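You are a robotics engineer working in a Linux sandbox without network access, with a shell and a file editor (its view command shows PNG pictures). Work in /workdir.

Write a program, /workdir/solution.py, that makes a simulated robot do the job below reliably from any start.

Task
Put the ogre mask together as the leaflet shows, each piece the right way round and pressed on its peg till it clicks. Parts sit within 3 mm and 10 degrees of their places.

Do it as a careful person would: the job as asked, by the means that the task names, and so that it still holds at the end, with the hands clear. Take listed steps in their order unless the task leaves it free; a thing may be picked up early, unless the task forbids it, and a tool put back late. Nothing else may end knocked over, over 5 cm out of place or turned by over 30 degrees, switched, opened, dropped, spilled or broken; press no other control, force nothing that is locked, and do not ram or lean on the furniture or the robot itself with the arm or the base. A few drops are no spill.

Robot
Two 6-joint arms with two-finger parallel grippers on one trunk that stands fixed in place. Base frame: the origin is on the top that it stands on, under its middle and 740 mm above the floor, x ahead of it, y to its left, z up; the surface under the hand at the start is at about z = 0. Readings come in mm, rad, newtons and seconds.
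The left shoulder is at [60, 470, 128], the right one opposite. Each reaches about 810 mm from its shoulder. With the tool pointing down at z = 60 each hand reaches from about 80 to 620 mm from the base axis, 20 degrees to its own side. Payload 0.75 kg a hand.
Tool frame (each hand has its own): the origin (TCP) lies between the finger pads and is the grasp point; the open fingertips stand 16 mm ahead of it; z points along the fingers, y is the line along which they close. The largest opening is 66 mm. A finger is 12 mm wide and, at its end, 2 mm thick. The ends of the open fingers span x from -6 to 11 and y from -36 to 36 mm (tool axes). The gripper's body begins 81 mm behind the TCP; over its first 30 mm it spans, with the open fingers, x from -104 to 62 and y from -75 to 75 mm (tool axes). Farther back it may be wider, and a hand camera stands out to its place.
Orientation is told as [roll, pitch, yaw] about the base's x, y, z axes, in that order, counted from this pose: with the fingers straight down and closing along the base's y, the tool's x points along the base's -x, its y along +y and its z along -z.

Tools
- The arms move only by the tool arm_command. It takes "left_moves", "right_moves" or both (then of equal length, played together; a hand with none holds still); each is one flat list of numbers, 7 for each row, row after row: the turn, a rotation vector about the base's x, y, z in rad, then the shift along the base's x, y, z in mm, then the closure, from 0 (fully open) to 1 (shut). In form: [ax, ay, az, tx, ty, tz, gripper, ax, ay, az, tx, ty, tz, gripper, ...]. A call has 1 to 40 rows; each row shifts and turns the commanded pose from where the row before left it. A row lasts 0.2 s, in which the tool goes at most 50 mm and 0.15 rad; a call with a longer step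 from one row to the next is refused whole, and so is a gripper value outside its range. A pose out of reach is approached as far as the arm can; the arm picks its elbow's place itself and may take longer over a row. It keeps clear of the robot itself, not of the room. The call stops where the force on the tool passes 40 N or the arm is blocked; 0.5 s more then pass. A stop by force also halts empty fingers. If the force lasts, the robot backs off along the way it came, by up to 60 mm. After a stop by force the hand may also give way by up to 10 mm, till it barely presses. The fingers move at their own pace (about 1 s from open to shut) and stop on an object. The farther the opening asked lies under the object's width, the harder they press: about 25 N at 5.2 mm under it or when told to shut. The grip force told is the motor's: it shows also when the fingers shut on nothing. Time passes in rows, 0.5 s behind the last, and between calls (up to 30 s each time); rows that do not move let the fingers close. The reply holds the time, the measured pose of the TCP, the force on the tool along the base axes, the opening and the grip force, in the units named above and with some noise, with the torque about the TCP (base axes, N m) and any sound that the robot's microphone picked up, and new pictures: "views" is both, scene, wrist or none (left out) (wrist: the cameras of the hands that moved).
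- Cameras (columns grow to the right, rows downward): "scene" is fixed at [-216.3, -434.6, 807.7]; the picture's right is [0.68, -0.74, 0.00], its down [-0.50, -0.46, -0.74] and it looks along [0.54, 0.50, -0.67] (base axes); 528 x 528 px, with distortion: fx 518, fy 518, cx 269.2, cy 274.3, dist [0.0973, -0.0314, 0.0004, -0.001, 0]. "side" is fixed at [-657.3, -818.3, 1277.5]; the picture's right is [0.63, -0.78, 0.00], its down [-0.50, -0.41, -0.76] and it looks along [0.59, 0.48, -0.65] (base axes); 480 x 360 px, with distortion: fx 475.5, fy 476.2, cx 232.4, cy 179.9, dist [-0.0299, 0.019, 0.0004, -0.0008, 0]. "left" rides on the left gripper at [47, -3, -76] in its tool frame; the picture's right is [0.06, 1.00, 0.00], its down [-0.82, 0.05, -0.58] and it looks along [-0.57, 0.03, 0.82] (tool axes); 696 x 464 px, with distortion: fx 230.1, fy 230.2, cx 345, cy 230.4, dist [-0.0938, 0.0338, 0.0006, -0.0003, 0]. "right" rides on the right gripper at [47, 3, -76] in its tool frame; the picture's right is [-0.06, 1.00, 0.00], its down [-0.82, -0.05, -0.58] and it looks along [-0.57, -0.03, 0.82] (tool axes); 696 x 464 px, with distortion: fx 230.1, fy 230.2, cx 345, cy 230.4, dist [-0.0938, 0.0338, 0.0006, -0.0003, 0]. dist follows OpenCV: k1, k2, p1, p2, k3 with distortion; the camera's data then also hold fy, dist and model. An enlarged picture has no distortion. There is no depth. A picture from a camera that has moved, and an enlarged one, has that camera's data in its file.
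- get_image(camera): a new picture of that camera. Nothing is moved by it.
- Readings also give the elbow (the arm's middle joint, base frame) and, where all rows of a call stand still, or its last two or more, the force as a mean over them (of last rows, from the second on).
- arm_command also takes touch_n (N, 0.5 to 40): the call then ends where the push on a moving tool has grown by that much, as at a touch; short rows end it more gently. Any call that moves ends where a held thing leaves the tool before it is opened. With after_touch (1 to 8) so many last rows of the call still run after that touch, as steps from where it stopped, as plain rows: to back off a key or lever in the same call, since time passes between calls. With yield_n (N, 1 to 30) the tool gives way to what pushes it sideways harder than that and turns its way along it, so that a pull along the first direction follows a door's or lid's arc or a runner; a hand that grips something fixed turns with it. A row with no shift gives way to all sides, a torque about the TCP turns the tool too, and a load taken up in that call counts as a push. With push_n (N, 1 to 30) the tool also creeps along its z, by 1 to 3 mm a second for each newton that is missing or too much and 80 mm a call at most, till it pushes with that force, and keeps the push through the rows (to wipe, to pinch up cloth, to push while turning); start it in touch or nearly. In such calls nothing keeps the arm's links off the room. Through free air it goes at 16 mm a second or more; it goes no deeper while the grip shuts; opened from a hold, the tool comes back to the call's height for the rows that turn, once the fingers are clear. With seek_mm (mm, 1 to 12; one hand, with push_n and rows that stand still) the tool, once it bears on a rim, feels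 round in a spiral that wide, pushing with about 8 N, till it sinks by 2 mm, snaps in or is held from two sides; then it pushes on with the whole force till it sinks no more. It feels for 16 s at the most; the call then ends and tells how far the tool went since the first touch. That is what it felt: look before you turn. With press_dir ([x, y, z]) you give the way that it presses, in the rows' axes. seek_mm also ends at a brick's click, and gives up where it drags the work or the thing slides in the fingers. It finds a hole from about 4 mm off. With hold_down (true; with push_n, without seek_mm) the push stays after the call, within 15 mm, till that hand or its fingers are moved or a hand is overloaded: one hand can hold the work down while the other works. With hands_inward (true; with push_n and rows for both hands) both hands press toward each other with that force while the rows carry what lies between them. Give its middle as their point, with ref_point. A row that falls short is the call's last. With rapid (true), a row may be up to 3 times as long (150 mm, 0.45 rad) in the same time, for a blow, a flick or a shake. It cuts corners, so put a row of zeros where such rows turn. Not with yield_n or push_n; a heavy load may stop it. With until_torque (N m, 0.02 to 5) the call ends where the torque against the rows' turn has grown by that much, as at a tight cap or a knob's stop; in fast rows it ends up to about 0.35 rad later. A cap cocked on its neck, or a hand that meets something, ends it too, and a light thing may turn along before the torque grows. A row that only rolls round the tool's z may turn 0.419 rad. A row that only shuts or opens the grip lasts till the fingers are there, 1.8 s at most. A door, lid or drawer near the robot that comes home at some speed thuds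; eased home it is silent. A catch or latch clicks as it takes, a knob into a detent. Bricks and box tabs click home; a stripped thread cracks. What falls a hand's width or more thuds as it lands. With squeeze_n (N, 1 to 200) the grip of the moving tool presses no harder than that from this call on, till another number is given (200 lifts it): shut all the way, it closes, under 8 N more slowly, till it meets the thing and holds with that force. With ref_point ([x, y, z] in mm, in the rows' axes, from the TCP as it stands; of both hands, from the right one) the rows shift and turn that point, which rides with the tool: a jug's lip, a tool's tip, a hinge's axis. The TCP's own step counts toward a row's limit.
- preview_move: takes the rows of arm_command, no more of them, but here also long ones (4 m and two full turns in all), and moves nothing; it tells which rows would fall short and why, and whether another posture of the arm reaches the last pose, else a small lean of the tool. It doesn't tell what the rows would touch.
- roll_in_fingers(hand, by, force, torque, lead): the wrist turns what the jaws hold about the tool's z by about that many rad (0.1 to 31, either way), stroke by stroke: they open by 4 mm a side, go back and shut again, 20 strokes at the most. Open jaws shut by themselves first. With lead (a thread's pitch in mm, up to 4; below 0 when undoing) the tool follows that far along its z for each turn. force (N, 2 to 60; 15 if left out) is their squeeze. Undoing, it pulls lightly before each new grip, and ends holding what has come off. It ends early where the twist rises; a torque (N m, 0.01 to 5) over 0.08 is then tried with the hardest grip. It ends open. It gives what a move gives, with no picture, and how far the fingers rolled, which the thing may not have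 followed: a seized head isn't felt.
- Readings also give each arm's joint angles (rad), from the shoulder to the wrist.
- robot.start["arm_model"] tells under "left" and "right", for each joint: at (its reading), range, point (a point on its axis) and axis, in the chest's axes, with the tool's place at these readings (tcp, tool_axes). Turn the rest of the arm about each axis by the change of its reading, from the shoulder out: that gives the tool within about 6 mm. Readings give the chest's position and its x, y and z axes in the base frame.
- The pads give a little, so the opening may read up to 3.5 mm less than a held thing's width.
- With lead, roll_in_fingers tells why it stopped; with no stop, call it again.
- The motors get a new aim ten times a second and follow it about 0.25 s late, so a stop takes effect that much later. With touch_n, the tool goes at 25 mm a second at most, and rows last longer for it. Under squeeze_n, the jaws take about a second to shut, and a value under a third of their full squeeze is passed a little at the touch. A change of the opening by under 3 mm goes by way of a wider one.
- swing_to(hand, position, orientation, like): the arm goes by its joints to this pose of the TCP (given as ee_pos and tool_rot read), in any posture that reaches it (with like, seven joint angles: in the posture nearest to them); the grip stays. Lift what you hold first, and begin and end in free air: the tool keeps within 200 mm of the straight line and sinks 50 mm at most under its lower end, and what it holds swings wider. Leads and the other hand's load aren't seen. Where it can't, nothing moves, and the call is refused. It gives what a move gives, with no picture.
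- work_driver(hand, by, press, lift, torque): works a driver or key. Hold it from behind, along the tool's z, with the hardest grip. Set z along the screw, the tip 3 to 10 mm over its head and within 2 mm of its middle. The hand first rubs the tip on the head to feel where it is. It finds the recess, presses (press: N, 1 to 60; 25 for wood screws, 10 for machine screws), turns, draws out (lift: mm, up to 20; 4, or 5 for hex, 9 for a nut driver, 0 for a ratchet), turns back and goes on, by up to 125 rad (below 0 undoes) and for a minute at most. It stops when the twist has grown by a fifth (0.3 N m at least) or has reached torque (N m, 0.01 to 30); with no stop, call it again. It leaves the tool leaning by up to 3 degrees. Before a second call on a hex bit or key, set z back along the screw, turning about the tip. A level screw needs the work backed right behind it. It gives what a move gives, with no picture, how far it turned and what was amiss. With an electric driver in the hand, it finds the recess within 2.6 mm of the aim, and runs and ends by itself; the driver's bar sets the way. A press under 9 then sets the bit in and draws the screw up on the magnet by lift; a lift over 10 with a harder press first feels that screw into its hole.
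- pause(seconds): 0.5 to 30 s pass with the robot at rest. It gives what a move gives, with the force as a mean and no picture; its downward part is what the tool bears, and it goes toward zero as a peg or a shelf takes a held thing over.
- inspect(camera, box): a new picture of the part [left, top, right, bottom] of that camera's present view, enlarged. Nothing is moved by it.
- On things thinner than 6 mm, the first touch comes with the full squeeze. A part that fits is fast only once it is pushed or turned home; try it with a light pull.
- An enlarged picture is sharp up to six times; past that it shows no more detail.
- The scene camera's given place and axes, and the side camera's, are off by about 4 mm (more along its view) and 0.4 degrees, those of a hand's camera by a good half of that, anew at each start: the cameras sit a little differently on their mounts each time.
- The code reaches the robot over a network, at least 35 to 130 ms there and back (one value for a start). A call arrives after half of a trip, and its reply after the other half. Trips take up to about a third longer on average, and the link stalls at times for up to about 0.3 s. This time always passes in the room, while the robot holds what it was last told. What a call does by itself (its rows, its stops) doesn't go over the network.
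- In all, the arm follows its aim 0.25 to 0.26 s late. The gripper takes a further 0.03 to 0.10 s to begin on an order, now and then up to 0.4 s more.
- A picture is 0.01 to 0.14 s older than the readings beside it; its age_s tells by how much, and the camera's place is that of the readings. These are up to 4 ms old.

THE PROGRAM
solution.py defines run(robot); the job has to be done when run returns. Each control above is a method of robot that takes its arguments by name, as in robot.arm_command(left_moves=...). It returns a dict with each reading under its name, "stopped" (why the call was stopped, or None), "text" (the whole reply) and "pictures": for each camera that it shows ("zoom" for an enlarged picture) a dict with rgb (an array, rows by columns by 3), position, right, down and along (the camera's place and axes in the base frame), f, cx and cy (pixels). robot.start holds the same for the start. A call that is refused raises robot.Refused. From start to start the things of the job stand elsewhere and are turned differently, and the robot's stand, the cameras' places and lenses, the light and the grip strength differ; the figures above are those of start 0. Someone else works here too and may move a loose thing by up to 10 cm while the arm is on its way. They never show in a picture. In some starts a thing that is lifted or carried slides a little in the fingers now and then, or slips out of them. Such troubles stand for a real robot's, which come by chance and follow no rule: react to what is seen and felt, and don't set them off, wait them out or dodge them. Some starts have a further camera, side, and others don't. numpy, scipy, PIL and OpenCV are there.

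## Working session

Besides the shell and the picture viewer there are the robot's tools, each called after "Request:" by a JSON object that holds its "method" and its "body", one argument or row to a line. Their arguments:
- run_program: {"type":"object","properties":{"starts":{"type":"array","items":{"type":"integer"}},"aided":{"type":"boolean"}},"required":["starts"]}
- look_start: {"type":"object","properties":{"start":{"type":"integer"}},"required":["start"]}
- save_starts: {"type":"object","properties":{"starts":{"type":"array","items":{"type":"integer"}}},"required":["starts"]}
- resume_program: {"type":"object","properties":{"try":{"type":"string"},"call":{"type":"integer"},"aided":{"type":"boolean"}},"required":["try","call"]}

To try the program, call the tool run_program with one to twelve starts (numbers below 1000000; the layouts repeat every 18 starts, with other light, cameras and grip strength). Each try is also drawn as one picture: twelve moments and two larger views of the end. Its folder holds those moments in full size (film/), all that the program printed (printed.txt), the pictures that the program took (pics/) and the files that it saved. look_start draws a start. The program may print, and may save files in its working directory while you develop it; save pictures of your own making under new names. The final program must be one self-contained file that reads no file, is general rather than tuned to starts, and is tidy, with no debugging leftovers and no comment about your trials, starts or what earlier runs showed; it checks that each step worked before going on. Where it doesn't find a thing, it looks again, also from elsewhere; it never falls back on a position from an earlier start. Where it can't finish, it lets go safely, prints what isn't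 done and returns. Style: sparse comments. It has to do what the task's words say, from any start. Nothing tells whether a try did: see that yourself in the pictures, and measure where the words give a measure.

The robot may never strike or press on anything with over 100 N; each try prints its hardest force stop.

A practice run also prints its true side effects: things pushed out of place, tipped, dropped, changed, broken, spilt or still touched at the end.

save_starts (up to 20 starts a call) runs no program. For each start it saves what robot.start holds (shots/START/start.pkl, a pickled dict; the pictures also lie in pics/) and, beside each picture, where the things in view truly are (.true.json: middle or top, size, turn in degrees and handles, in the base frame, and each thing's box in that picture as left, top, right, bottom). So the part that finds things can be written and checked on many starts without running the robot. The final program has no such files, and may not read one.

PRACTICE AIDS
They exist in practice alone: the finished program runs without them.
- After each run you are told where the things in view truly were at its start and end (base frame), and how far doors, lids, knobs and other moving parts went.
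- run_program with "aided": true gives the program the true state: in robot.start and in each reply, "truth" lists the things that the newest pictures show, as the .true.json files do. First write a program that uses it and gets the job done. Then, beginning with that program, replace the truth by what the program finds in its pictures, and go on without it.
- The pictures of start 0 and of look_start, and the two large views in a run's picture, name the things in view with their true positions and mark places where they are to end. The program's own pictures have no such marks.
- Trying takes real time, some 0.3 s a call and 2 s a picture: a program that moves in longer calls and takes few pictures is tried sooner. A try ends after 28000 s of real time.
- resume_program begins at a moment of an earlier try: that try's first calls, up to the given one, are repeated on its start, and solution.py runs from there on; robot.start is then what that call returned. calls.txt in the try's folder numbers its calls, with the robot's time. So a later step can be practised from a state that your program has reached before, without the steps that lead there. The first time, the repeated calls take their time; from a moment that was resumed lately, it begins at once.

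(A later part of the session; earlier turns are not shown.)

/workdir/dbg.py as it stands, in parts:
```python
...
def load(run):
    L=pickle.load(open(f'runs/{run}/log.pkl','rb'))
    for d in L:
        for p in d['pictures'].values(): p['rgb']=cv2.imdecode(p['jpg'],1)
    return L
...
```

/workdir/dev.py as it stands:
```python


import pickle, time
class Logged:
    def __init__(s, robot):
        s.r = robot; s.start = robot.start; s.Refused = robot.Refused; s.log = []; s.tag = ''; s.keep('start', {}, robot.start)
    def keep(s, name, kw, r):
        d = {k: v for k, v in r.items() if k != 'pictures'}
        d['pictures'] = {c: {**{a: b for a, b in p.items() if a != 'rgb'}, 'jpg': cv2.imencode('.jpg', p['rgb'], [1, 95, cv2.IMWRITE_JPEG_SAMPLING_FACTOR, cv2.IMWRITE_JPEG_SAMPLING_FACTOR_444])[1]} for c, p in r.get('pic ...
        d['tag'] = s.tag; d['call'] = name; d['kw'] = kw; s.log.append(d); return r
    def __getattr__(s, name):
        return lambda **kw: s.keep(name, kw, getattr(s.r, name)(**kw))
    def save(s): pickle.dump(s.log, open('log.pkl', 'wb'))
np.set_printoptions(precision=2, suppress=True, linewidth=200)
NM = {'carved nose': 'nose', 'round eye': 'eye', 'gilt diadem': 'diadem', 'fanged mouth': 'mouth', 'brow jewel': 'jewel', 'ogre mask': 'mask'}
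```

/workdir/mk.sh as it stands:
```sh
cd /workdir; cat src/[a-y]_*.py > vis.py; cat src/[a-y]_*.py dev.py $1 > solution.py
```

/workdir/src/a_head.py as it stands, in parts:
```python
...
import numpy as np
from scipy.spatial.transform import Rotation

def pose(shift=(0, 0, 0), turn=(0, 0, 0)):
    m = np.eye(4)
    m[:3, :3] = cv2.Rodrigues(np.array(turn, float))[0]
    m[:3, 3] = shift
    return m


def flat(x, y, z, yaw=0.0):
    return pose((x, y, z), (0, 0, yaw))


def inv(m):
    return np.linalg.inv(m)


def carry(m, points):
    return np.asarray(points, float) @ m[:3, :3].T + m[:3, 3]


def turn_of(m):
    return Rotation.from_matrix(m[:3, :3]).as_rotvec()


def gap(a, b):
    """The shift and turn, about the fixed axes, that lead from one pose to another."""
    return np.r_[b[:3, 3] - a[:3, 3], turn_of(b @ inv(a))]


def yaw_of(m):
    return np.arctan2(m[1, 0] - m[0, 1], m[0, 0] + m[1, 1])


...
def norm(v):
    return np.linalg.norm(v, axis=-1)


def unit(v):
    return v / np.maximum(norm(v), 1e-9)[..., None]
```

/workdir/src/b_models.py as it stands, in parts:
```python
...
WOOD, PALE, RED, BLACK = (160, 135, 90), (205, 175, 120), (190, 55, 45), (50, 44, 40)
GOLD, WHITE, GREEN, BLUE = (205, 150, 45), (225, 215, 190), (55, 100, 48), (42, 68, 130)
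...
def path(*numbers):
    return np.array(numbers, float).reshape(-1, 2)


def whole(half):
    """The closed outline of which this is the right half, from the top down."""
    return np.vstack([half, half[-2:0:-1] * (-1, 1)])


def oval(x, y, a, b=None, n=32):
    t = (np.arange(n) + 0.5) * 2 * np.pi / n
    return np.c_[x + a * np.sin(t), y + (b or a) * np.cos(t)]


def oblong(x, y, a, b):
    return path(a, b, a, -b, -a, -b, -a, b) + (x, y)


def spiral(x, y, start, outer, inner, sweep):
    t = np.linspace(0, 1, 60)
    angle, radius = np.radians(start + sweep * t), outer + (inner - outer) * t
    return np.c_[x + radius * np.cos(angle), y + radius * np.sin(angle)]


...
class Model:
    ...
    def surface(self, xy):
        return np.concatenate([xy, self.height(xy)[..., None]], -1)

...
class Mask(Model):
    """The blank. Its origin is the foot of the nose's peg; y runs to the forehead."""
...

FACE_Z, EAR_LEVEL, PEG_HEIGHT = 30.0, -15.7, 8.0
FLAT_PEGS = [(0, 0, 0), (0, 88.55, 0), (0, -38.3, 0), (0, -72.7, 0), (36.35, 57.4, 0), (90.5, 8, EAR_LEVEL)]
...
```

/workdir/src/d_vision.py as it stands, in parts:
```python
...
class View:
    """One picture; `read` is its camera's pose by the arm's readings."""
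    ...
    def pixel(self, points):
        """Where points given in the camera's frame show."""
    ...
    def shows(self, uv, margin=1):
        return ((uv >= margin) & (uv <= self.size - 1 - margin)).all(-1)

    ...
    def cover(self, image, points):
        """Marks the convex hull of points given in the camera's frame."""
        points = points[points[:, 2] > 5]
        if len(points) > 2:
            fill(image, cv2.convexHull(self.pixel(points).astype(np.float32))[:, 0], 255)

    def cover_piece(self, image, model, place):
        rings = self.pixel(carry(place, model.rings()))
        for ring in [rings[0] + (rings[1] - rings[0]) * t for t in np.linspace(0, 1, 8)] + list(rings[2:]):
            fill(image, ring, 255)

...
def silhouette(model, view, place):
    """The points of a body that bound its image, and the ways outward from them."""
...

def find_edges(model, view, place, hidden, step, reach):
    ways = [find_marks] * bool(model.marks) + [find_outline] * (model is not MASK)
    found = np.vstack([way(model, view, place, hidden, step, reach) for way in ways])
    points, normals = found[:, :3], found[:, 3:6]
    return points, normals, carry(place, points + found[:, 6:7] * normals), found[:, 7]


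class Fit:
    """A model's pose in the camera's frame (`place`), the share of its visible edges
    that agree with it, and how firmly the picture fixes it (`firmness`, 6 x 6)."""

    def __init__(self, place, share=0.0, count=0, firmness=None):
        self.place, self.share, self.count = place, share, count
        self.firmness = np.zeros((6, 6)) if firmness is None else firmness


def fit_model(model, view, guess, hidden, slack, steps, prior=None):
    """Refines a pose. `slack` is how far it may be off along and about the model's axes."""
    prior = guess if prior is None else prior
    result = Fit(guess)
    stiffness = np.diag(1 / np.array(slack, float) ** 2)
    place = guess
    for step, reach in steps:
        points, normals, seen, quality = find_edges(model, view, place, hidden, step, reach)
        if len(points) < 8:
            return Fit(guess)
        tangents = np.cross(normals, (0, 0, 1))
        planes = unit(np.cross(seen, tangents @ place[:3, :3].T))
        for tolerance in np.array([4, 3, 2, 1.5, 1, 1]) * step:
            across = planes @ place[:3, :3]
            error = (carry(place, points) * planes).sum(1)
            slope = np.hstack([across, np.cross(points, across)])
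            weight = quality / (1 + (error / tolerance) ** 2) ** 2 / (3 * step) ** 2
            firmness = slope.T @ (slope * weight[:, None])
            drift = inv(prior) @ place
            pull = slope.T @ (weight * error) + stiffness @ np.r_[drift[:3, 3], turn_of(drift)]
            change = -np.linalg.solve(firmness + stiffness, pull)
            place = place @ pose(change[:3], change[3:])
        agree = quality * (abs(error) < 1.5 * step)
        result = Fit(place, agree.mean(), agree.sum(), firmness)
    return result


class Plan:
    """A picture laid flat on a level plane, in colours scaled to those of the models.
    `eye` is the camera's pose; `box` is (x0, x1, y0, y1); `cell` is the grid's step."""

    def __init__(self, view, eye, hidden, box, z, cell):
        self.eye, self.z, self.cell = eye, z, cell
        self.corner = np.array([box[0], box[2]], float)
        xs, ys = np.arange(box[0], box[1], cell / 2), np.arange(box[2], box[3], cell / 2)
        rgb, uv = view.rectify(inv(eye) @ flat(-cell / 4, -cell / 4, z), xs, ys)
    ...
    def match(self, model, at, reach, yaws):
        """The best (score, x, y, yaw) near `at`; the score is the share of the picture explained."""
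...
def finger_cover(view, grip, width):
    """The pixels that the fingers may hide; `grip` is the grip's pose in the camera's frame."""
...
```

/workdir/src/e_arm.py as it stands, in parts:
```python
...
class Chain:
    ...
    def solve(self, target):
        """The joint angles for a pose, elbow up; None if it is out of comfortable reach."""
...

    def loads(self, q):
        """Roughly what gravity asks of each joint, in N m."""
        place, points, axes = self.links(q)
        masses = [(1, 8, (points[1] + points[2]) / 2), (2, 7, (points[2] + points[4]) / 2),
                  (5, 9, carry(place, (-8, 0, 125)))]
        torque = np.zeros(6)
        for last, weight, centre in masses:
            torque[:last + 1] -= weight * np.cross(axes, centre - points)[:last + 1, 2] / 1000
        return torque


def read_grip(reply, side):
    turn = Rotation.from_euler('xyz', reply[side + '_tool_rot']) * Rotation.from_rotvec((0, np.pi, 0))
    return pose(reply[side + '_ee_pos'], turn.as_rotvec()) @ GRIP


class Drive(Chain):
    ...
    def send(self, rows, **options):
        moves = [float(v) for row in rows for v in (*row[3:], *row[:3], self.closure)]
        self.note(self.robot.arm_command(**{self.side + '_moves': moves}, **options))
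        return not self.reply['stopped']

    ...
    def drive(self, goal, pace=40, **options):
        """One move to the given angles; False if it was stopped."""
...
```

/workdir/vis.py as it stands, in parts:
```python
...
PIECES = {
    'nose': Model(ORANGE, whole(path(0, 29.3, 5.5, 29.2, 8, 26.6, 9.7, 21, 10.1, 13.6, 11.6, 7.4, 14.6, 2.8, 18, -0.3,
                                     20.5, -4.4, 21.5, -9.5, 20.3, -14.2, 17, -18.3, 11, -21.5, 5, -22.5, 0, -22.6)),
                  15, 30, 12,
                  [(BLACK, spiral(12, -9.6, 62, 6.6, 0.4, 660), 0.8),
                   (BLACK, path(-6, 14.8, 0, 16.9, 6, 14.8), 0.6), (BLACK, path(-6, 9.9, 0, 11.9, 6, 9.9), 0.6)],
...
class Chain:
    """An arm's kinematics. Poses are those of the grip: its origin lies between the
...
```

```bash
cd /workdir
python3 - <<'EOF'
s=open('src/b_models.py').read()
a=s.index('FACE_Z, EAR_LEVEL')
s=s[:a]+'''FACE_Z, EAR_LEVEL, PEG_HEIGHT = 30.0, -15.6, 8.0
FLAT_PEGS = [(0, 0, 0), (0, 87.9, 0), (0, -38, 0), (0, -72.1, 0), (36, 57, 0), (89.8, 8, EAR_LEVEL)]
EYE_PEG = (34.1, 26, 0)
JEWEL_PEG = (0, 4.2, 15)

MASK = Mask(
    whole(path(0, 109, 40, 106, 55, 101, 67, 88, 74, 50, 75, 10, 72, -30, 62, -65, 46, -89, 24, -104, 0, -107)),
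    path(89, 50, 103, 44, 109, 28, 109, -8, 103, -25, 89, -31, 75, -25, 71, 10, 75, 44),
    whole(path(0, 72.2, 30.4, 71.8, 46.5, 67.9, 58, 59.9, 65.9, 46.6, 68.4, 29, 75.4, 19.1, 72.4, -29.2, 62.9, -38.1,
               56.7, -54.6, 48.2, -68.4, 36.1, -81.3, 22.7, -88.6, 0, -90.5)),
    [(PALE, oblong(x, y, 11.2, 6.15), 0) for x, y, _ in FLAT_PEGS]
    + [(PALE, oval(*EYE_PEG[:2], 10), 0), (GOLD, oval(0, 62.05, 3.6), 0),
       (BLACK, spiral(46, -8.15, 114, 12.47, 1.53, 601), 0.9),
       (BLACK, path(7.9, 51.9, 4.5, 45.6, 3.2, 41.4, 2.1, 36.1), 0.9),
       (BLACK, path(22.6, 7.7, 27.9, 6, 33.5, 5.3, 39.7, 6.5, 52, 11.9), 0.9)]
    + [(PALE, spiral(x, y, a, 4.55, 0.5, 610), 0.7) for x, y, a in [
        (59.9, 67.85, -156), (66.9, 49.9, -123), (56.85, -62.7, 17), (46.8, -76.9, 170), (36, -87.9, -101),
        (21.9, -96, 180), (7.95, -97.9, 101)]])
'''
open('src/b_models.py','w').write(s)
s=open('src/e_arm.py').read()
a=s.index('    def loads(self'); b=s.index('def read_grip')
s=s[:a].rstrip()+'\n\n\n'+s[b:]
open('src/e_arm.py','w').write(s)
s=open('src/d_vision.py').read()
a=s.index('def fit_model'); b=s.index('class Plan')
s=s[:a]+'''def fit_bodies(bodies, view, guess, slack, steps):
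    """Refines the pose of a rigid group of (model, its pose in the group, hidden pixels).
    `slack` is how far the guess may be off along and about the group's axes."""
    stiffness = np.diag(1 / np.array(slack, float) ** 2)
    place = guess
    for step, reach in steps:
        found = np.vstack([find_edges(model, view, place, seat, hidden, step, reach) for model, seat, hidden in bodies])
        if len(found) < 8:
            return Fit(guess)
        points, planes, quality = found[:, :3], found[:, 3:6], found[:, 6]
        for tolerance in np.array([4, 3, 2, 1.5, 1, 1]) * step:
            across = planes @ place[:3, :3]
            error = (carry(place, points) * planes).sum(1)
            slope = np.hstack([across, np.cross(points, across)])
            weight = quality / (1 + (error / tolerance) ** 2) ** 2 / (3 * step) ** 2
            firmness = slope.T @ (slope * weight[:, None])
            pull = slope.T @ (weight * error) + stiffness @ twist(inv(guess) @ place)
            change = -np.linalg.solve(firmness + stiffness, pull)
            place = place @ pose(change[:3], change[3:])
    agree = quality * (abs(error) < 1.5 * step)
    return Fit(place, agree.mean(), agree.sum(), firmness)


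def fit_model(model, view, guess, hidden, slack, steps):
    return fit_bodies([(model, np.eye(4), hidden)], view, guess, slack, steps)


'''+s[b:]
a=s.index('def find_edges'); b=s.index('class Fit:')
s=s[:a]+'''def find_edges(model, view, group, seat, hidden, step, reach):
    """Edge points in the group's frame, the planes through the camera in which they
    were seen, and their quality."""
    place = group @ seat
    ways = [find_marks] * bool(model.marks) + [find_outline] * (model is not MASK)
    found = np.vstack([way(model, view, place, hidden, step, reach) for way in ways])
    points, normals = found[:, :3], found[:, 3:6]
    seen = carry(place, points + found[:, 6:7] * normals)
    planes = unit(np.cross(seen, np.cross(normals, (0, 0, 1)) @ place[:3, :3].T))
    return np.c_[carry(seat, points), planes, found[:, 7]]


'''+s[b:]
open('src/d_vision.py','w').write(s)
s=open('src/a_head.py').read()
s=s.replace('''def gap(a, b):''','''def twist(m):
    return np.r_[m[:3, 3], turn_of(m)]


def gap(a, b):''').replace("from scipy.spatial","from scipy.linalg import block_diag\nfrom scipy.spatial")
open('src/a_head.py','w').write(s)
EOF
cat > src/f_belief.py <<'EOF'


class Belief:
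    """A Kalman filter over the arms' errors and the places of the things."""

    def __init__(self):
        self.x, self.cov = np.zeros(0), np.zeros((0, 0))

    def add(self, values, spread):
        self.x = np.r_[self.x, values]
        self.cov = block_diag(self.cov, np.diag(np.square(spread)))
        return np.arange(len(self.x) - len(values), len(self.x))

    def loosen(self, slots, spread, keep=1.0):
        self.x[slots] *= keep
        self.cov[slots] *= keep
        self.cov[:, slots] *= keep
        self.cov[slots, slots] += np.square(spread)

    def linear(self, function, slots):
        """A function of the state: its value and its slope."""
        value = function(self.x)
        slope = np.zeros((len(value), len(self.x)))
        for slot in slots:
            x = self.x.copy()
            x[slot] += 1e-4
            slope[:, slot] = (function(x) - value) / 1e-4
        return value, slope

    def update(self, misfit, slots, firmness, doubt):
        """Draws `misfit` toward zero. `doubt` limits how firm the measurement can be."""
        eye = np.eye(len(doubt))
        firmness = np.linalg.solve(eye + firmness * np.square(doubt), firmness)
        before = self.x
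        for _ in range(2):
            value, slope = self.linear(misfit, slots)
            gain = self.cov @ slope.T @ np.linalg.solve(eye + firmness @ slope @ self.cov @ slope.T, firmness)
            self.x = before - gain @ (value + slope @ (before - self.x))
        self.cov = self.cov - gain @ slope @ self.cov
        self.cov = (self.cov + self.cov.T) / 2


JOINT_ERROR = np.radians([1, 0.7, 0.7, 3.5, 3.5, 3])
BASE_ERROR = np.array([3.0, 3.0, 2.0])
MOUNT_ERROR = np.array([1.5, 1.5, 1.5, 0.004, 0.004, 0.004])
LOCAL_ERROR = np.array([0.8, 0.8, 0.8, 0.003, 0.003, 0.003])


class Arm(Drive):
    """An arm whose true pose is estimated. Its errors are offsets of the joints and of its
    base, the seat of its camera, and a small rest that changes as it moves."""

    def __init__(self, robot, side, belief):
        self.belief = belief
        self.slots = belief.add(np.zeros(21), np.r_[JOINT_ERROR, BASE_ERROR, MOUNT_ERROR, LOCAL_ERROR])
        self.q = np.zeros(6)
        super().__init__(robot, side)
        self.lens = View(robot.start['pictures'][side])
        self.mount = inv(self.place(self.q)) @ self.lens.read

    def note(self, reply):
        before = self.q
        super().note(reply)
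        keep = np.exp(-norm(self.q - before) / 0.6 - 0.01)
        self.belief.loosen(self.slots[15:], LOCAL_ERROR * np.sqrt(1 - keep ** 2), keep)

    def errors(self, x=None):
        return (self.belief.x if x is None else x)[self.slots]

    def grip(self, x=None):
        e = self.errors(x)
        m = self.place(self.q + e[:6])
        return pose(m[:3, 3] + e[6:9] + e[15:18], e[18:]) @ pose(-m[:3, 3]) @ m

    def camera(self, x=None):
        """The camera's pose in the grip's frame."""
        e = self.errors(x)
        return self.mount @ pose(e[9:12], e[12:15])

    def eye(self, x=None):
        return self.grip(x) @ self.camera(x)

    def angles(self, target):
        """The readings at which the grip would truly be at a pose, or None."""
        e = self.errors()
        q = self.solve(pose(target[:3, 3] - e[6:9] - e[15:18], -e[18:]) @ pose(-target[:3, 3]) @ target)
        return None if q is None else q - e[:6]

    def go(self, target, pace=40, **options):
        q = self.angles(target)
        return q is not None and self.drive(q, pace, **options)

    def picture(self, points=None, margin=0):
        """A picture, enlarged to these points of the room if some are given."""
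        if points is None:
            return View(self.robot.get_image(camera=self.side)['pictures'][self.side])
        seen = carry(inv(self.eye()), points)
        uv = np.clip(self.lens.pixel(seen), 0, self.lens.size)
        low, high = uv.min(0), uv.max(0)
        half = (high - low) / 2 + margin * self.lens.f / max(seen[:, 2].mean(), 30)
        half = self.lens.size / 2 * np.clip((2 * half / self.lens.size).max(), 1 / 6, 1)
        centre = np.clip((low + high) / 2, half, self.lens.size - half)
        box = [int(v) for v in np.r_[centre - half, centre + half]]
        return View(self.robot.inspect(camera=self.side, box=box)['pictures']['zoom'])

    def fingers(self, view):
        return finger_cover(view, inv(self.camera()), self.width)


class Thing:
    """Something that lies level, at a place that the belief holds."""

    def __init__(self, belief, model, x, y, yaw, z=0.0):
        self.belief, self.model, self.z = belief, model, z
        self.slots = belief.add([x, y, yaw], [40, 40, 0.3])

    def place(self, x=None):
        x, y, yaw = (self.belief.x if x is None else x)[self.slots]
        return flat(x, y, self.z, yaw)

    def corners(self):
        low, high = self.model.outline.min(0), self.model.outline.max(0)
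        return carry(self.place(), [(x, y, z) for x in (low[0], high[0]) for y in (low[1], high[1])
                                    for z in (0, self.model.top)])

    def learn(self, arm, fit, doubt):
        misfit = lambda x: twist(inv(arm.eye(x) @ fit.place) @ self.place(x))
        self.belief.update(misfit, np.r_[arm.slots, self.slots], fit.firmness, doubt)
EOF
cat > e5.py <<'EOF'
PEGS=[np.array(p)*(s,1,1) for p in FLAT_PEGS+[EYE_PEG] for s in (1,-1)]
def hid(v,place,h):
    h=h.copy()
    for p in PEGS:
        o=oval(0,0,5.2,n=12) if abs(p[0])==EYE_PEG[0] else oblong(0,0,7.1,3.5)
        v.cover(h,carry(place,np.vstack([np.c_[o,0*o[:,0]],np.c_[o*.8,0*o[:,0]+8]])+p))
    return h
def overlay(view,model,place,im=None,col=(0,255,255)):
    im=np.clip(view.rgb,0,255).astype(np.uint8).copy() if im is None else im
    P=[model.surface(model.edges[None,:,:2])[0]] if len(model.edges) else []
    if model is not MASK: P.append(silhouette(model,view,place)[0])
    for u in view.pixel(carry(place,np.vstack(P))):
        if view.shows(u): cv2.circle(im,tuple(np.round(u*16).astype(int)),14,col,-1,cv2.LINE_AA,4)
    return im
def show(m): return f'{m[:3,3]} {np.degrees(turn_of(m))}'
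def run(robot):
    robot = Logged(robot)
    try: main(robot)
    finally: robot.save()
def main(robot):
    tr = robot.start['truth']; tr = tr['things'] if isinstance(tr, dict) else tr
    B = Belief(); a = Arm(robot, 'right', B); N=[0]
    def save(im): N[0]+=1; cv2.imwrite(f'o{N[0]:02d}.jpg', im[...,::-1])
    t = [t for t in tr if t['name'] == 'ogre mask'][0]; mask = Thing(B, MASK, *t['centre'][:2], np.radians(t['yaw']), 30)
    def see_mask(v, h, first=False):
        g = inv(a.eye()) @ mask.place()
        if first:
            M = mask.place(); pl = Plan(v, a.eye(), h, (M[0,3]-220,M[0,3]+220,M[1,3]-220,M[1,3]+220), 30, 3.0)
            s,x,y,w = pl.match(MASK, M[:2,3], 70, yaw_of(M)+np.radians(np.arange(-14,15,2))); g = inv(a.eye()) @ flat(x,y,30,w)
            g = fit_model(MASK, v, g, h, [20,20,20,.1,.1,.1], [(2.5,6),(2,5),(1.2,5),(.8,4)]).place
        f = fit_model(MASK, v, g, hid(v, g, h), [8,8,8,.05,.05,.05], [(1,5),(.7,4),(.5,3),(.4,3)])
        print('mask', round(f.share,2), round(f.count), show(inv(inv(a.eye()) @ mask.place()) @ f.place))
        if f.share > .5: mask.learn(a, f, [.3,.3,.5,.002,.002,.001])
        return f
    M = mask.place()
    for i,(dx,dy,z,yaw) in enumerate([(0,-30,170,0),(0,-30,150,1.5),(0,-30,150,-1.4)]):
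        a.go(flat(M[0,3]+dx, M[1,3]+dy, z, yaw) @ pose((30,0,0))); v = a.picture(mask.corners(), 10); f = see_mask(v, a.fingers(v), True); save(overlay(v, MASK, f.place))
    e = a.errors(); print(np.degrees(e[:6]), e[6:12])
    t = [t for t in tr if t['name'] == 'carved nose'][0]; m = PIECES['nose']; P = flat(*t['centre'][:2], 0, np.radians(t['yaw'])) @ flat(0,-3.35,0)
    p = Thing(B, m, *P[:2,3], yaw_of(P))
    grasp = flat(0, 3.35, 5, 0)
    if a.angles(M @ grasp) is None or a.angles(P @ grasp) is None or abs(a.angles(M @ grasp)[5])>2: grasp = grasp @ flat(0,0,0,np.pi)
    a.go(pose((0,0,120)) @ P @ grasp)
    for z in (70, 35, 33):
        a.go(pose((0,0,z)) @ p.place() @ grasp, 15); v = a.picture(p.corners(), 15); g = inv(a.eye()) @ p.place()
        f = fit_model(m, v, g, a.fingers(v), [10,10,2,.01,.01,.1], [(2,6),(1,5),(.7,4),(.4,3)]); print('nose', round(f.share,2), show(inv(g) @ f.place)); p.learn(a, f, [.5,.5,3,.05,.05,.02]); save(overlay(v, m, f.place))
    for z in (15, 0, 0):
        a.go(pose((0,0,z)) @ p.place() @ grasp, 8); print('at', show(inv(p.place() @ grasp) @ a.grip()))
    a.closure = 1; a.send([np.zeros(6)] * 3); print('width', a.width, a.reply['right_gripper_force'], show(inv(p.place() @ grasp) @ a.grip()))
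    held = inv(a.grip()) @ p.place()
    def see_held(held, slack):
        v = a.picture(carry(a.grip() @ held, np.c_[m.rim, 0*m.rim[:,0]+10]), 22); g = inv(a.camera()) @ held
        f = fit_model(m, v, g, a.fingers(v), slack, [(1,4),(.6,4),(.4,3)]); held = a.camera() @ f.place
        print('held', round(f.share,2), round(f.count), show(held)); save(overlay(v, m, f.place)); return held
    print('held0', show(held)); held = see_held(held, [2,2,1,.02,.02,.05])
    a.go(pose((0,0,80)) @ a.grip(), 15); held = see_held(held, [2,2,1,.02,.02,.05])
    seat = lambda z: mask.place() @ flat(0,0,z) @ inv(held)
    a.go(seat(60), 25)
    def look():
        v = a.picture(); h = a.fingers(v); v.cover_piece(h, m, inv(a.camera()) @ held); f = see_mask(v, cv2.dilate(h, np.ones((5,5))))
        save(overlay(v, MASK, f.place)); print('  piece at', show(inv(mask.place()) @ a.grip() @ held))
    for z in (25, 13, 12, 11):
        a.go(seat(z), 6); look()
    held = see_held(held, [2,2,1,.02,.02,.05])
    for k in range(14):
        a.send([np.array([0,0,-1.5,0,0,0])] + [np.zeros(6)] * 2); r = a.reply
        print(k, show(inv(mask.place()) @ a.grip() @ held), r['right_mean force'], r['stopped'], [l for l in r['text'].split('\n') if not l.startswith(('left','right','chest','clock'))])
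        if r['stopped'] or r['right_mean force'][2] > 32: break
    look(); see_held(held, [2,2,1,.02,.02,.05])
    a.closure = 0; a.send([np.zeros(6)] * 3); a.send([np.array([0,0,20,0,0,0])] * 5, views='wrist')
EOF
bash mk.sh e5.py; python3 -c "import solution"
```

```text
(no output)
```

Request:
{"method": "run_program", "body": {
  "starts": [0],
  "aided": true
}}

```text
start 0: the program ran to its end; ended at 70 s after 48 calls; force stops 0; side effects: none; picture: runs/009_start0/film.png
truly, at the start (base frame, mm): ogre mask middle [309.0, -107.0, 19.0], turned -99.0 degrees; carved nose middle [151.0, 45.0, 15.0], turned -160.0 degrees; round eye middle [370.0, 213.0, 10.0], turned 22.0 degrees; round eye middle [517.0, 334.0, 10.0], turned -64.0 degrees; gilt diadem middle [451.0, 108.0, 12.0], turned -90.0 degrees; eyebrow middle [102.0, 284.0, 8.0], turned -143.0 degrees; eyebrow middle [317.0, 281.0, 8.0], turned 120.0 degrees; fanged mouth middle [280.0, 241.0, 8.0], turned 141.0 degrees; moustache middle [665.0, 238.0, 8.0], turned -15.0 degrees; ear ornament middle [362.0, 352.0, 10.0], turned 98.0 degrees; ear ornament middle [507.0, 189.0, 10.0], turned 36.0 degrees; brow jewel middle [313.0, 149.0, 8.0], turned -17.0 degrees; enamel tin middle [553.0, -534.0, 26.0], turned -99.0 degrees; enamel tin middle [535.0, -642.0, 26.0], turned -99.0 degrees; enamel tin middle [621.0, -489.0, 26.0], turned -99.0 degrees; enamel tin middle [603.0, -598.0, 26.0], turned -99.0 degrees
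truly, at the end (base frame, mm): ogre mask middle [277.0, -106.0, 19.0], turned -99.0 degrees; carved nose middle [165.0, 47.0, 15.0], turned -157.0 degrees; round eye middle [370.0, 213.0, 10.0], turned 22.0 degrees; round eye middle [517.0, 334.0, 10.0], turned -64.0 degrees; gilt diadem middle [451.0, 108.0, 12.0], turned -90.0 degrees; eyebrow middle [102.0, 284.0, 8.0], turned -143.0 degrees; eyebrow middle [317.0, 281.0, 8.0], turned 120.0 degrees; fanged mouth middle [280.0, 241.0, 8.0], turned 141.0 degrees; moustache middle [665.0, 238.0, 8.0], turned -15.0 degrees; ear ornament middle [362.0, 352.0, 10.0], turned 98.0 degrees; ear ornament middle [507.0, 189.0, 10.0], turned 36.0 degrees; brow jewel middle [313.0, 149.0, 8.0], turned -17.0 degrees; leaflet middle [619.0, -124.0, 133.0], turned -99.0 degrees
mask 0.99 733 [ 23.16 -11.9    7.1 ] [-5.23 -2.34  1.34]
mask 0.97 942 [-2.67  5.45  0.71] [0.17 0.41 0.06]
mask 0.99 740 [-0.4  -1.21 -0.6 ] [ 0.19 -0.07  0.06]
[ 0.11  0.45  0.06 -3.24 -4.84  2.4 ] [-0.11  0.04 -0.4   1.93  1.25  1.25]
nose 0.03 [ 0.54 -1.01  0.01] [-0.   -0.   -0.19]
nose 0.06 [-0.75  2.1   0.02] [-0.  -0.   1.2]
nose 0.05 [ 0.48  0.82 -0.06] [-0.   -0.    0.28]
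at [ 2.34  0.89 16.45] [ 0.23 -0.56 -0.15]
at [-1.03 -1.14  0.56] [ 0.06  0.14 -0.25]
at [-0.84 -1.23 -1.7 ] [-0.22  0.23  0.28]
width 0.1 19.7 [-0.32 -1.07 -1.85] [-0.27  0.    0.4 ]
held0 [ 0.35  4.44 -3.13] [ -0.01  -0.42 179.6 ]
held 0.0 0 [ 0.35  4.44 -3.13] [ -0.01  -0.42 179.6 ]
held 0.08 6 [ 1.17  4.63 -3.05] [  0.12  -0.43 179.5 ]
mask 0.99 550 [-0.75 -0.33  0.67] [-0.14  0.24  0.17]
  piece at [ 2.25  0.25 28.01] [-0.17  0.4   0.11]
mask 0.99 526 [-0.17  0.09  0.23] [-0.07  0.1   0.01]
  piece at [ 0.24  0.5  12.72] [0.2  0.18 0.14]
mask 0.99 517 [-0.22 -0.2  -0.08] [0.03 0.14 0.07]
  piece at [ 0.68 -1.82 10.58] [ 0.02 -0.23  0.21]
mask 0.99 523 [-0.13 -0.04  0.08] [-0.02  0.08  0.04]
  piece at [ 0.7   0.45 11.54] [-0.09 -0.13 -0.21]
held 0.06 5 [ 0.89  5.64 -3.  ] [  0.11  -0.31 179.26]
0 [ 0.74 -0.76 10.25] [-0.13 -0.24 -0.46] [-5.21, -6.93, 0.33] None []
1 [ 0.13 -0.43  9.69] [-0.02 -0.11 -0.44] [-4.03, -4.85, 1.81] None []
2 [-0.57  0.29  9.44] [ 0.08  0.07 -0.54] [-2.18, -2.66, 2.49] None []
3 [-1.33  0.7   8.69] [ 0.18  0.3  -0.51] [-0.95, -0.79, 3.18] None []
4 [-1.57  0.95  8.29] [ 0.18  0.3  -0.51] [-0.34, -0.04, 3.14] None []
5 [-2.1   1.03  6.49] [ 0.12  0.36 -0.49] [0.08, 0.34, 3.65] None []
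6 [-2.04  1.14  5.42] [ 0.22  0.37 -0.47] [0.88, 1.63, 3.84] None []
7 [-2.31  1.14  3.09] [ 0.11  0.31 -0.47] [-0.17, -0.01, 3.06] None []
8 [-2.12  1.05  2.11] [ 0.1   0.38 -0.57] [1.0, 1.41, 3.52] None []
9 [-2.3   0.88  0.01] [ 0.09  0.33 -0.55] [-0.51, -0.24, 3.22] None []
10 [-2.42  1.03 -1.49] [ 0.09  0.33 -0.54] [0.72, 1.42, 3.62] None []
11 [-2.62  0.98 -2.79] [ 0.08  0.33 -0.53] [-0.28, 0.08, 3.1] None []
12 [-2.79  1.34 -3.87] [ 0.08  0.39 -0.51] [0.69, 1.59, 5.76] None []
13 [-2.79  1.34 -3.87] [ 0.08  0.39 -0.51] [1.76, 2.19, 9.41] None []
mask 0.99 472 [-0.26 -0.08 -0.11] [-0.09  0.01 -0.02]
  piece at [-2.62  1.46 -3.85] [ 0.11  0.39 -0.5 ]
held 0.01 1 [ 0.86  5.39 -2.98] [  0.1   -0.32 179.28]
```

```bash
cd /workdir && cat > sh.py <<'EOF'
import sys,glob,cv2,numpy as np
run=sys.argv[1]; F=sorted(glob.glob(f'/workdir/runs/{run}/o*.jpg'))
if len(sys.argv)>2: F=[f for i in sys.argv[2].split(',') for f in (F[int(i.split('-')[0])-1:int(i.split('-')[-1])])]
n=int(sys.argv[3]) if len(sys.argv)>3 else 4; w=min(696,1900//n)
I=[]
for f in F:
    im=cv2.resize(cv2.imread(f),(w,w*460//696),interpolation=cv2.INTER_AREA); cv2.putText(im,f.split('/')[-1][1:-4],(4,16),0,.55,(255,255,255),2); I.append(im)
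I+=[I[0]*0]*(-len(I)%n)
cv2.imwrite('/workdir/v/a.png',np.vstack([np.hstack(I[r:r+n]) for r in range(0,len(I),n)]))
EOF
python3 sh.py 009_start0 1-12
```

```text
(no output)
```

View /workdir/v/a.png

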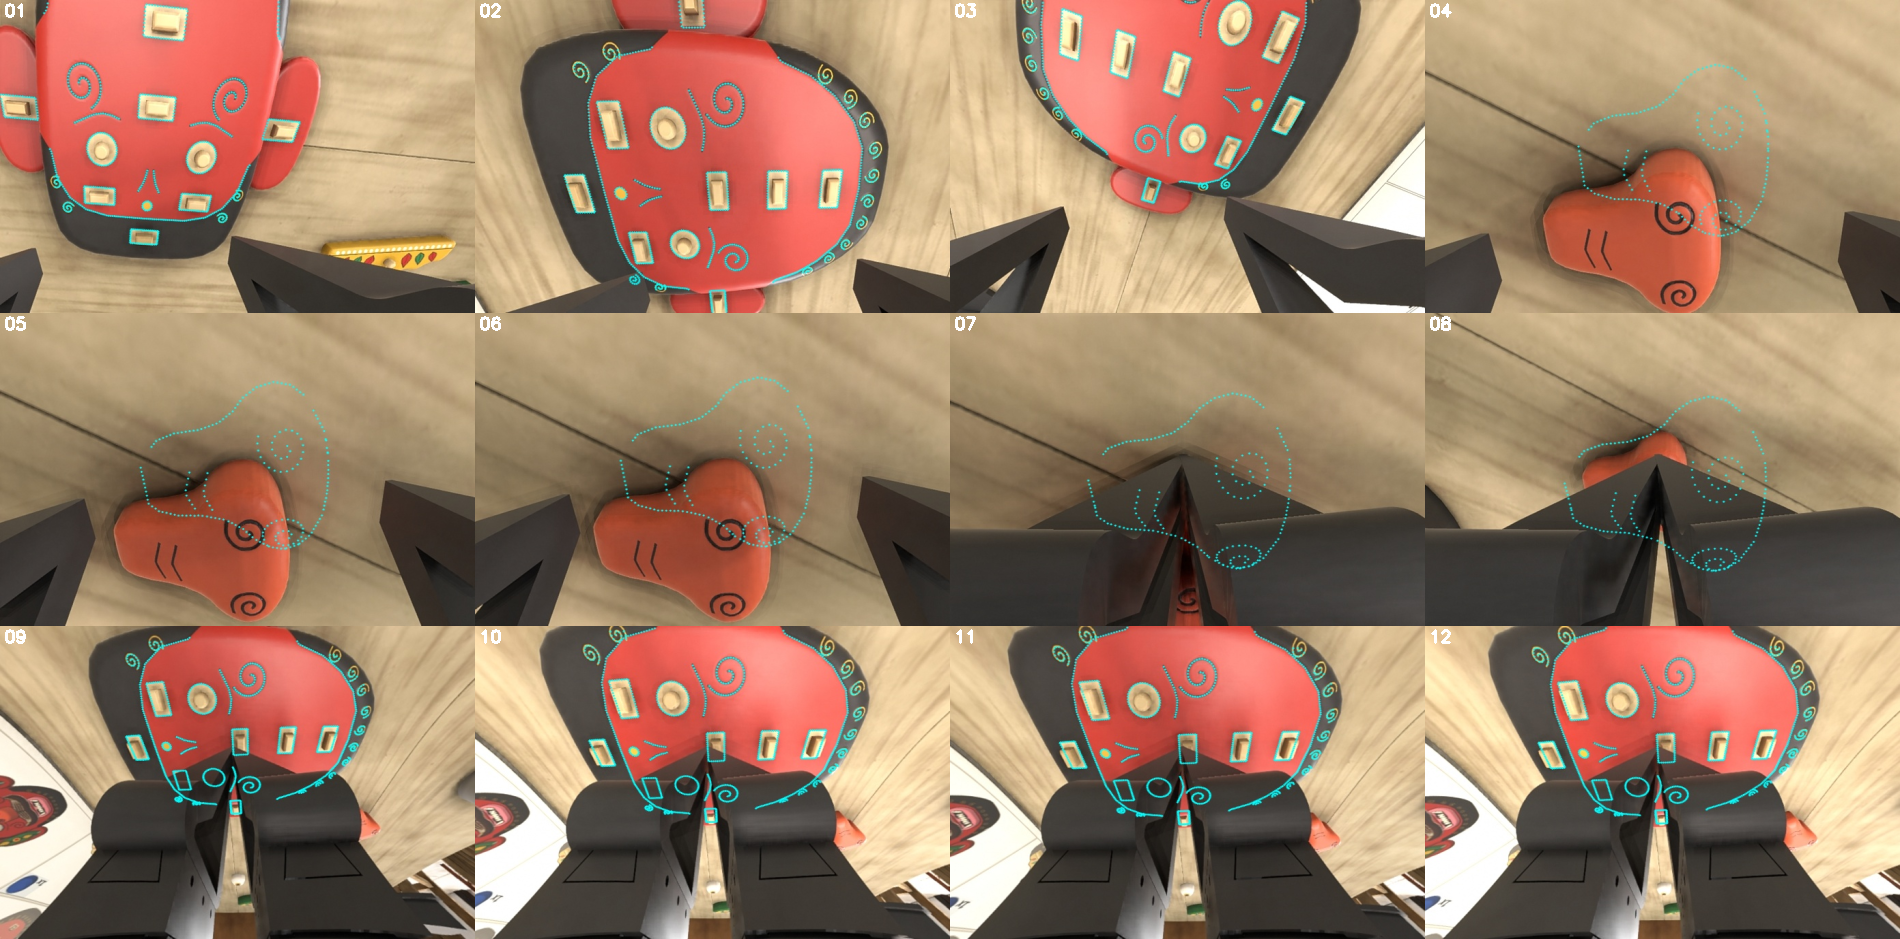

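```bash
cd /workdir && cat > k5.py <<'EOF'
from dbg import *
for st in (0,13):
    S,M,out=pickle.load(open(f'cal{st}.pkl','rb'))
    for side in ('right','left'):
        c=Chain(S,side); D=[o for o in out if o[0]==side and o[5]>.75]
        print(st,side)
        for o in sorted(D,key=lambda o:o[1][5])[::2]:
            p=o[3].copy(); p[:3,3]*=.992
            G=M@inv(p)@inv(o[6])@inv(o[2]); R=c.place(o[1]); e=gap(R,G)
            b=np.arctan2(*(R[:3,3]-c.points[0])[1::-1]); Z=flat(0,0,0,-b)[:3,:3]
            print(o[1],'radial,tang,z',Z@e[:3],np.degrees(Z@e[3:]))
EOF
python3 k5.py
```

```text
0 right
[ 0.79  0.23  1.34  0.    1.61 -2.53] radial,tang,z [10.13  7.91 -3.16] [-3.36 -4.39 -1.57]
[ 1.08 -0.43  1.95 -0.36  1.33 -2.13] radial,tang,z [11.49 16.48  6.3 ] [-1.24 -5.35  0.26]
[ 0.99  0.25  1.57 -0.1   1.36 -1.08] radial,tang,z [13.4  12.74 -3.33] [-2.72 -4.75 -0.36]
[ 1.01 -0.2   1.71  0.02  1.64 -0.53] radial,tang,z [16.98 12.09 -3.26] [-3.28 -4.49 -1.9 ]
[ 1.09 -0.    1.94 -0.01  0.82  0.  ] radial,tang,z [15.81 15.04  3.4 ] [-1.99 -4.59 -0.23]
[ 1.23 -0.08  1.82 -0.09  1.47  0.21] radial,tang,z [20.27 12.28 -4.27] [-2.77 -4.84 -0.66]
[ 1.23 -0.18  1.82 -0.02  1.47  0.48] radial,tang,z [21.39 11.16 -2.73] [-2.91 -4.61 -1.31]
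[ 1.03  0.09  1.6  -0.12  1.35  0.57] radial,tang,z [17.01 12.55 -0.41] [-2.64 -5.   -0.58]
[ 1.34  0.45  1.03 -0.23  1.62  1.25] radial,tang,z [21.98 11.62 -2.26] [-2.66 -4.93 -0.66]
[0.9  0.22 1.48 0.02 1.4  1.56] radial,tang,z [15.21  7.   -2.76] [-3.01 -4.37 -1.28]
[ 1.35  0.39  1.28 -0.13  1.88  2.81] radial,tang,z [18.53  8.46 -9.82] [-3.52 -4.59 -0.6 ]
0 left
[ 0.75  0.57  0.84  0.14  1.77 -2.84] radial,tang,z [ 7.63  3.92 -0.73] [ 4.05  1.39 -0.06]
[ 0.93  0.14  1.3   0.04  1.61 -1.35] radial,tang,z [ 6.94 11.59  0.74] [ 4.26  1.3  -0.16]
[ 1.07  0.87  0.44  0.16  1.88 -0.66] radial,tang,z [ 2.81  9.45 -1.23] [4.   1.73 0.41]
[ 1.02  0.1   1.54  0.12  0.88 -0.06] radial,tang,z [ 1.85  6.74 -4.05] [ 3.6   1.7  -1.17]
[0.84 0.29 1.42 0.02 1.16 0.13] radial,tang,z [ 3.    7.95 -0.14] [ 4.    1.57 -1.27]
[ 1.4   0.07  1.64 -0.46  1.3   0.87] radial,tang,z [ 4.08 11.11  7.29] [ 3.91  0.11 -0.76]
13 right
[ 1.2   0.4   1.23  0.15  1.69 -2.77] radial,tang,z [ 6.69 10.62 -4.83] [-2.25 -2.53 -2.55]
[ 0.8   0.23  1.34 -0.02  1.62 -2.52] radial,tang,z [ 3.55  8.96 -0.72] [-1.81 -3.38 -2.07]
[ 1.08 -0.45  1.98 -0.35  1.28 -2.14] radial,tang,z [ 2.89 13.44  4.71] [ 0.29 -4.17 -0.69]
[ 0.98  0.25  1.57 -0.1   1.36 -1.08] radial,tang,z [ 6.52 12.18 -1.47] [-1.35 -3.71 -1.49]
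[ 0.89  0.15  1.36 -0.04  1.71 -0.07] radial,tang,z [ 8.15 10.34 -1.55] [-1.88 -3.47 -2.1 ]
[ 1.24 -0.11  1.83 -0.09  1.48  0.21] radial,tang,z [11.05 11.07 -1.68] [-1.42 -3.73 -1.66]
[ 1.23 -0.15  1.78 -0.02  1.52  0.47] radial,tang,z [11.21  9.79 -1.35] [-1.5  -3.45 -2.02]
[ 1.34  0.45  1.02 -0.23  1.62  1.26] radial,tang,z [11.14 12.16  0.25] [-1.09 -3.95 -1.44]
[ 1.53 -0.08  1.87 -0.39  1.43  1.75] radial,tang,z [10.94 13.39 -0.28] [-0.43 -4.35 -0.36]
[0.8  0.14 1.39 0.12 1.71 2.66] radial,tang,z [ 3.92  6.18 -2.03] [-2.22 -2.92 -2.57]
[ 1.35  0.38  1.29 -0.14  1.85  2.8 ] radial,tang,z [ 7.52  9.9  -5.58] [-2.4  -3.72 -1.39]
13 left
[ 0.75  0.55  0.92  0.13  1.7  -2.85] radial,tang,z [ 2.86 -2.24 -1.31] [ 1.5  -1.78 -1.97]
[ 0.89  0.34  1.34  0.36  1.7  -2.03] radial,tang,z [ 2.83 -1.2  -4.72] [ 1.58 -1.95 -1.58]
[ 0.74  0.39  1.33  0.4   1.41 -1.36] radial,tang,z [ 1.11  0.01 -2.84] [ 2.34 -1.95 -1.62]
[ 1.07  0.85  0.47  0.16  1.87 -0.66] radial,tang,z [ 2.41 -1.99 -4.06] [ 1.82 -1.57 -1.81]
[ 1.04  0.11  1.52  0.08  0.89 -0.02] radial,tang,z [ 0.77 -4.32  0.61] [ 3.21 -1.32 -1.76]
[ 1.39  0.07  1.61 -0.44  1.29  0.85] radial,tang,z [ 3.39 -7.23 -0.  ] [ 2.16 -0.25 -2.87]
```

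```bash
cd /workdir && sed -i 's/^BASE_ERROR = .*/BASE_ERROR = np.array([8.0, 8.0, 2.0])/' src/f_belief.py && python3 - <<'EOF'
s=open('e5.py').read()
s=s.replace('''    for z in (70, 35, 33):''','''    v = a.picture(); pl = Plan(v, a.eye(), a.fingers(v), (P[0,3]-120,P[0,3]+120,P[1,3]-120,P[1,3]+120), 12, 1.5)
    s, *xyw = pl.match(m, P[:2,3], 45, yaw_of(P)+np.radians(np.arange(-8,9,2))); B.x[p.slots] = xyw; print('coarse', s)
    for z in (70, 35, 33):''')
s=s.replace("    held = inv(a.grip()) @ p.place()\n","    held = inv(a.grip()) @ p.place()\n    if a.width < 5: return\n")
s=s.replace("a.closure = 0; a.send([np.zeros(6)] * 3)","a.closure = 1 - (a.width + 7) / 66; a.send([np.zeros(6)] * 3)")
s=s.replace('''    for k in range(14):
        a.send([np.array([0,0,-1.5,0,0,0])] + [np.zeros(6)] * 2); r = a.reply
''','''    for k in range(20):
        if k < 3: a.go(seat(9 - 2 * k), 4); a.send([np.zeros(6)] * 3)
        else: a.send([np.array([0,0,-2,0,0,0])] + [np.zeros(6)] * 2)
        r = a.reply
''')
open('e5.py','w').write(s)
EOF
bash mk.sh e5.py
```

```text
(no output)
```

Request:
{"method": "run_program", "body": {
  "starts": [0],
  "aided": true
}}

```text
start 0: the program ran to its end; ended at 77 s after 56 calls; force stops 0; side effects: none; picture: runs/010_start0/film.png
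truly, at the start (base frame, mm): ogre mask middle [309.0, -107.0, 19.0], turned -99.0 degrees; carved nose middle [151.0, 45.0, 15.0], turned -160.0 degrees; round eye middle [370.0, 213.0, 10.0], turned 22.0 degrees; round eye middle [517.0, 334.0, 10.0], turned -64.0 degrees; gilt diadem middle [451.0, 108.0, 12.0], turned -90.0 degrees; eyebrow middle [102.0, 284.0, 8.0], turned -143.0 degrees; eyebrow middle [317.0, 281.0, 8.0], turned 120.0 degrees; fanged mouth middle [280.0, 241.0, 8.0], turned 141.0 degrees; moustache middle [665.0, 238.0, 8.0], turned -15.0 degrees; ear ornament middle [362.0, 352.0, 10.0], turned 98.0 degrees; ear ornament middle [507.0, 189.0, 10.0], turned 36.0 degrees; brow jewel middle [313.0, 149.0, 8.0], turned -17.0 degrees; enamel tin middle [553.0, -534.0, 26.0], turned -99.0 degrees; enamel tin middle [535.0, -642.0, 26.0], turned -99.0 degrees; enamel tin middle [621.0, -489.0, 26.0], turned -99.0 degrees; enamel tin middle [603.0, -598.0, 26.0], turned -99.0 degrees
truly, at the end (base frame, mm): ogre mask middle [307.0, -109.0, 19.0], turned -98.0 degrees; carved nose middle [316.0, -97.0, 50.0], turned -106.0 degrees; round eye middle [370.0, 213.0, 10.0], turned 22.0 degrees; round eye middle [517.0, 334.0, 10.0], turned -64.0 degrees; gilt diadem middle [451.0, 108.0, 12.0], turned -90.0 degrees; eyebrow middle [102.0, 284.0, 8.0], turned -143.0 degrees; eyebrow middle [317.0, 281.0, 8.0], turned 120.0 degrees; fanged mouth middle [280.0, 241.0, 8.0], turned 141.0 degrees; moustache middle [665.0, 238.0, 8.0], turned -15.0 degrees; ear ornament middle [362.0, 352.0, 10.0], turned 98.0 degrees; ear ornament middle [507.0, 189.0, 10.0], turned 36.0 degrees; brow jewel middle [313.0, 149.0, 8.0], turned -17.0 degrees; leaflet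 middle [619.0, -124.0, 133.0], turned -99.0 degrees
0.06]
mask 0.99 736 [-0.36 -1.19 -0.67] [ 0.13 -0.12  0.  ]
[ 0.11  0.45  0.05 -3.23 -4.84  2.41] [-0.75  0.3  -0.4   1.92  1.25  1.25]
coarse 0.8130705952644348
nose 0.58 [ 2.72 -1.47  3.29] [ 0.13 -0.21  2.6 ]
nose 0.56 [0.56 0.36 2.96] [ 0.13 -0.15  0.06]
nose 0.57 [ 0.5  -0.09  3.01] [ 0.11 -0.15 -0.06]
at [ 0.89  1.5  16.86] [ 0.07 -0.19  0.  ]
at [-0.81 -0.81  0.53] [ 0.15 -0.15  0.04]
at [-1.37 -1.43 -1.8 ] [-0.25  0.12 -0.06]
width 51.3 24.5 [-1.61 -0.47 -1.98] [-0.28  0.39  0.04]
held0 [ 1.64  3.83 -2.99] [ -0.62  -0.44 179.96]
held 0.48 81 [ 1.92  3.81 -2.43] [ -0.25  -0.28 179.93]
held 0.49 82 [ 1.79  3.76 -1.83] [  -0.11    0.07 -179.97]
mask 0.95 569 [-0.67 -0.07  0.23] [-0.07 -0.03  0.05]
  piece at [ 1.24 -0.96 28.93] [0.08 0.75 0.09]
mask 0.94 548 [-0.36 -0.31  0.04] [-0.1   0.08  0.04]
  piece at [ 1.51 -1.46 10.39] [-0.03 -0.26  0.16]
mask 0.94 549 [-0.05 -0.12 -0.19] [-0.08  0.07  0.02]
  piece at [ 0.54 -1.18 10.45] [-0.08 -0.24 -0.26]
mask 0.95 555 [ 0.06 -0.02 -0.28] [-0.09 -0.07  0.  ]
  piece at [-1.12  1.06 12.3 ] [ 0.    0.09 -0.14]
held 0.49 82 [ 1.38  3.77 -1.43] [  0.53   0.03 179.77]
0 [-0.73  0.68  8.98] [0.06 0.29 0.18] [1.67, 2.65, 3.28] None []
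1 [0.23 1.14 7.17] [ 0.27 -0.15 -0.44] [2.03, 2.11, 4.92] None []
2 [-0.3   1.04  6.99] [0.17 0.19 0.2 ] [4.09, 3.95, 10.45] None []
3 [-0.63  0.98  7.01] [0.16 0.3  0.21] [2.28, 1.67, 10.48] None []
4 [-1.13  1.12  7.07] [0.27 0.52 0.34] [2.53, 1.75, 13.9] None []
5 [-1.76  1.35  7.02] [0.37 0.71 0.24] [1.96, 1.3, 16.13] None []
6 [-2.43  1.96  6.67] [0.42 0.99 0.26] [2.51, 2.24, 17.25] None []
7 [-3.06  1.56  6.72] [0.52 1.12 0.27] [0.47, -0.46, 18.35] None []
8 [-3.88  2.17  6.11] [0.73 1.42 0.3 ] [1.26, 0.25, 20.56] None []
9 [-4.8   2.44  5.95] [0.77 1.65 0.32] [1.57, 0.57, 21.26] None []
10 [-5.44  2.64  5.12] [0.87 1.94 0.34] [1.49, 0.69, 22.27] None []
11 [-6.07  2.96  4.57] [0.98 2.12 0.36] [1.34, 1.55, 22.89] None []
12 [-6.95  2.91  4.12] [1.02 2.35 0.37] [-0.29, -1.06, 23.72] None []
13 [-7.1   2.77 -1.22] [0.95 2.25 0.29] [3.01, 2.99, 19.83] None []
14 [-7.19  2.76 -1.23] [0.95 2.24 0.52] [2.11, 1.54, 25.15] None []
15 [-7.39  2.72 -1.31] [0.96 2.32 0.93] [2.09, 1.43, 28.28] None []
16 [-7.43  2.62 -1.27] [1.   2.5  0.88] [3.03, 2.3, 31.88] None []
17 [-7.55  2.61 -1.15] [1.  2.6 1. ] [-0.05, -1.92, 34.41] None []
mask 0.89 458 [-0.3  -0.26  0.29] [ 0.02 -0.02  0.08]
  piece at [-7.34  2.88 -1.39] [0.99 2.61 0.95]
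held 0.22 37 [ 4.54  4.51 -1.15] [  0.72   0.05 179.15]
```

```bash
cd /workdir && python3 sh.py 010_start0 6-15 3; ls runs/010_start0/pics | tail -3
```

```text
065_zoom.png
068_right.json
068_right.png
```

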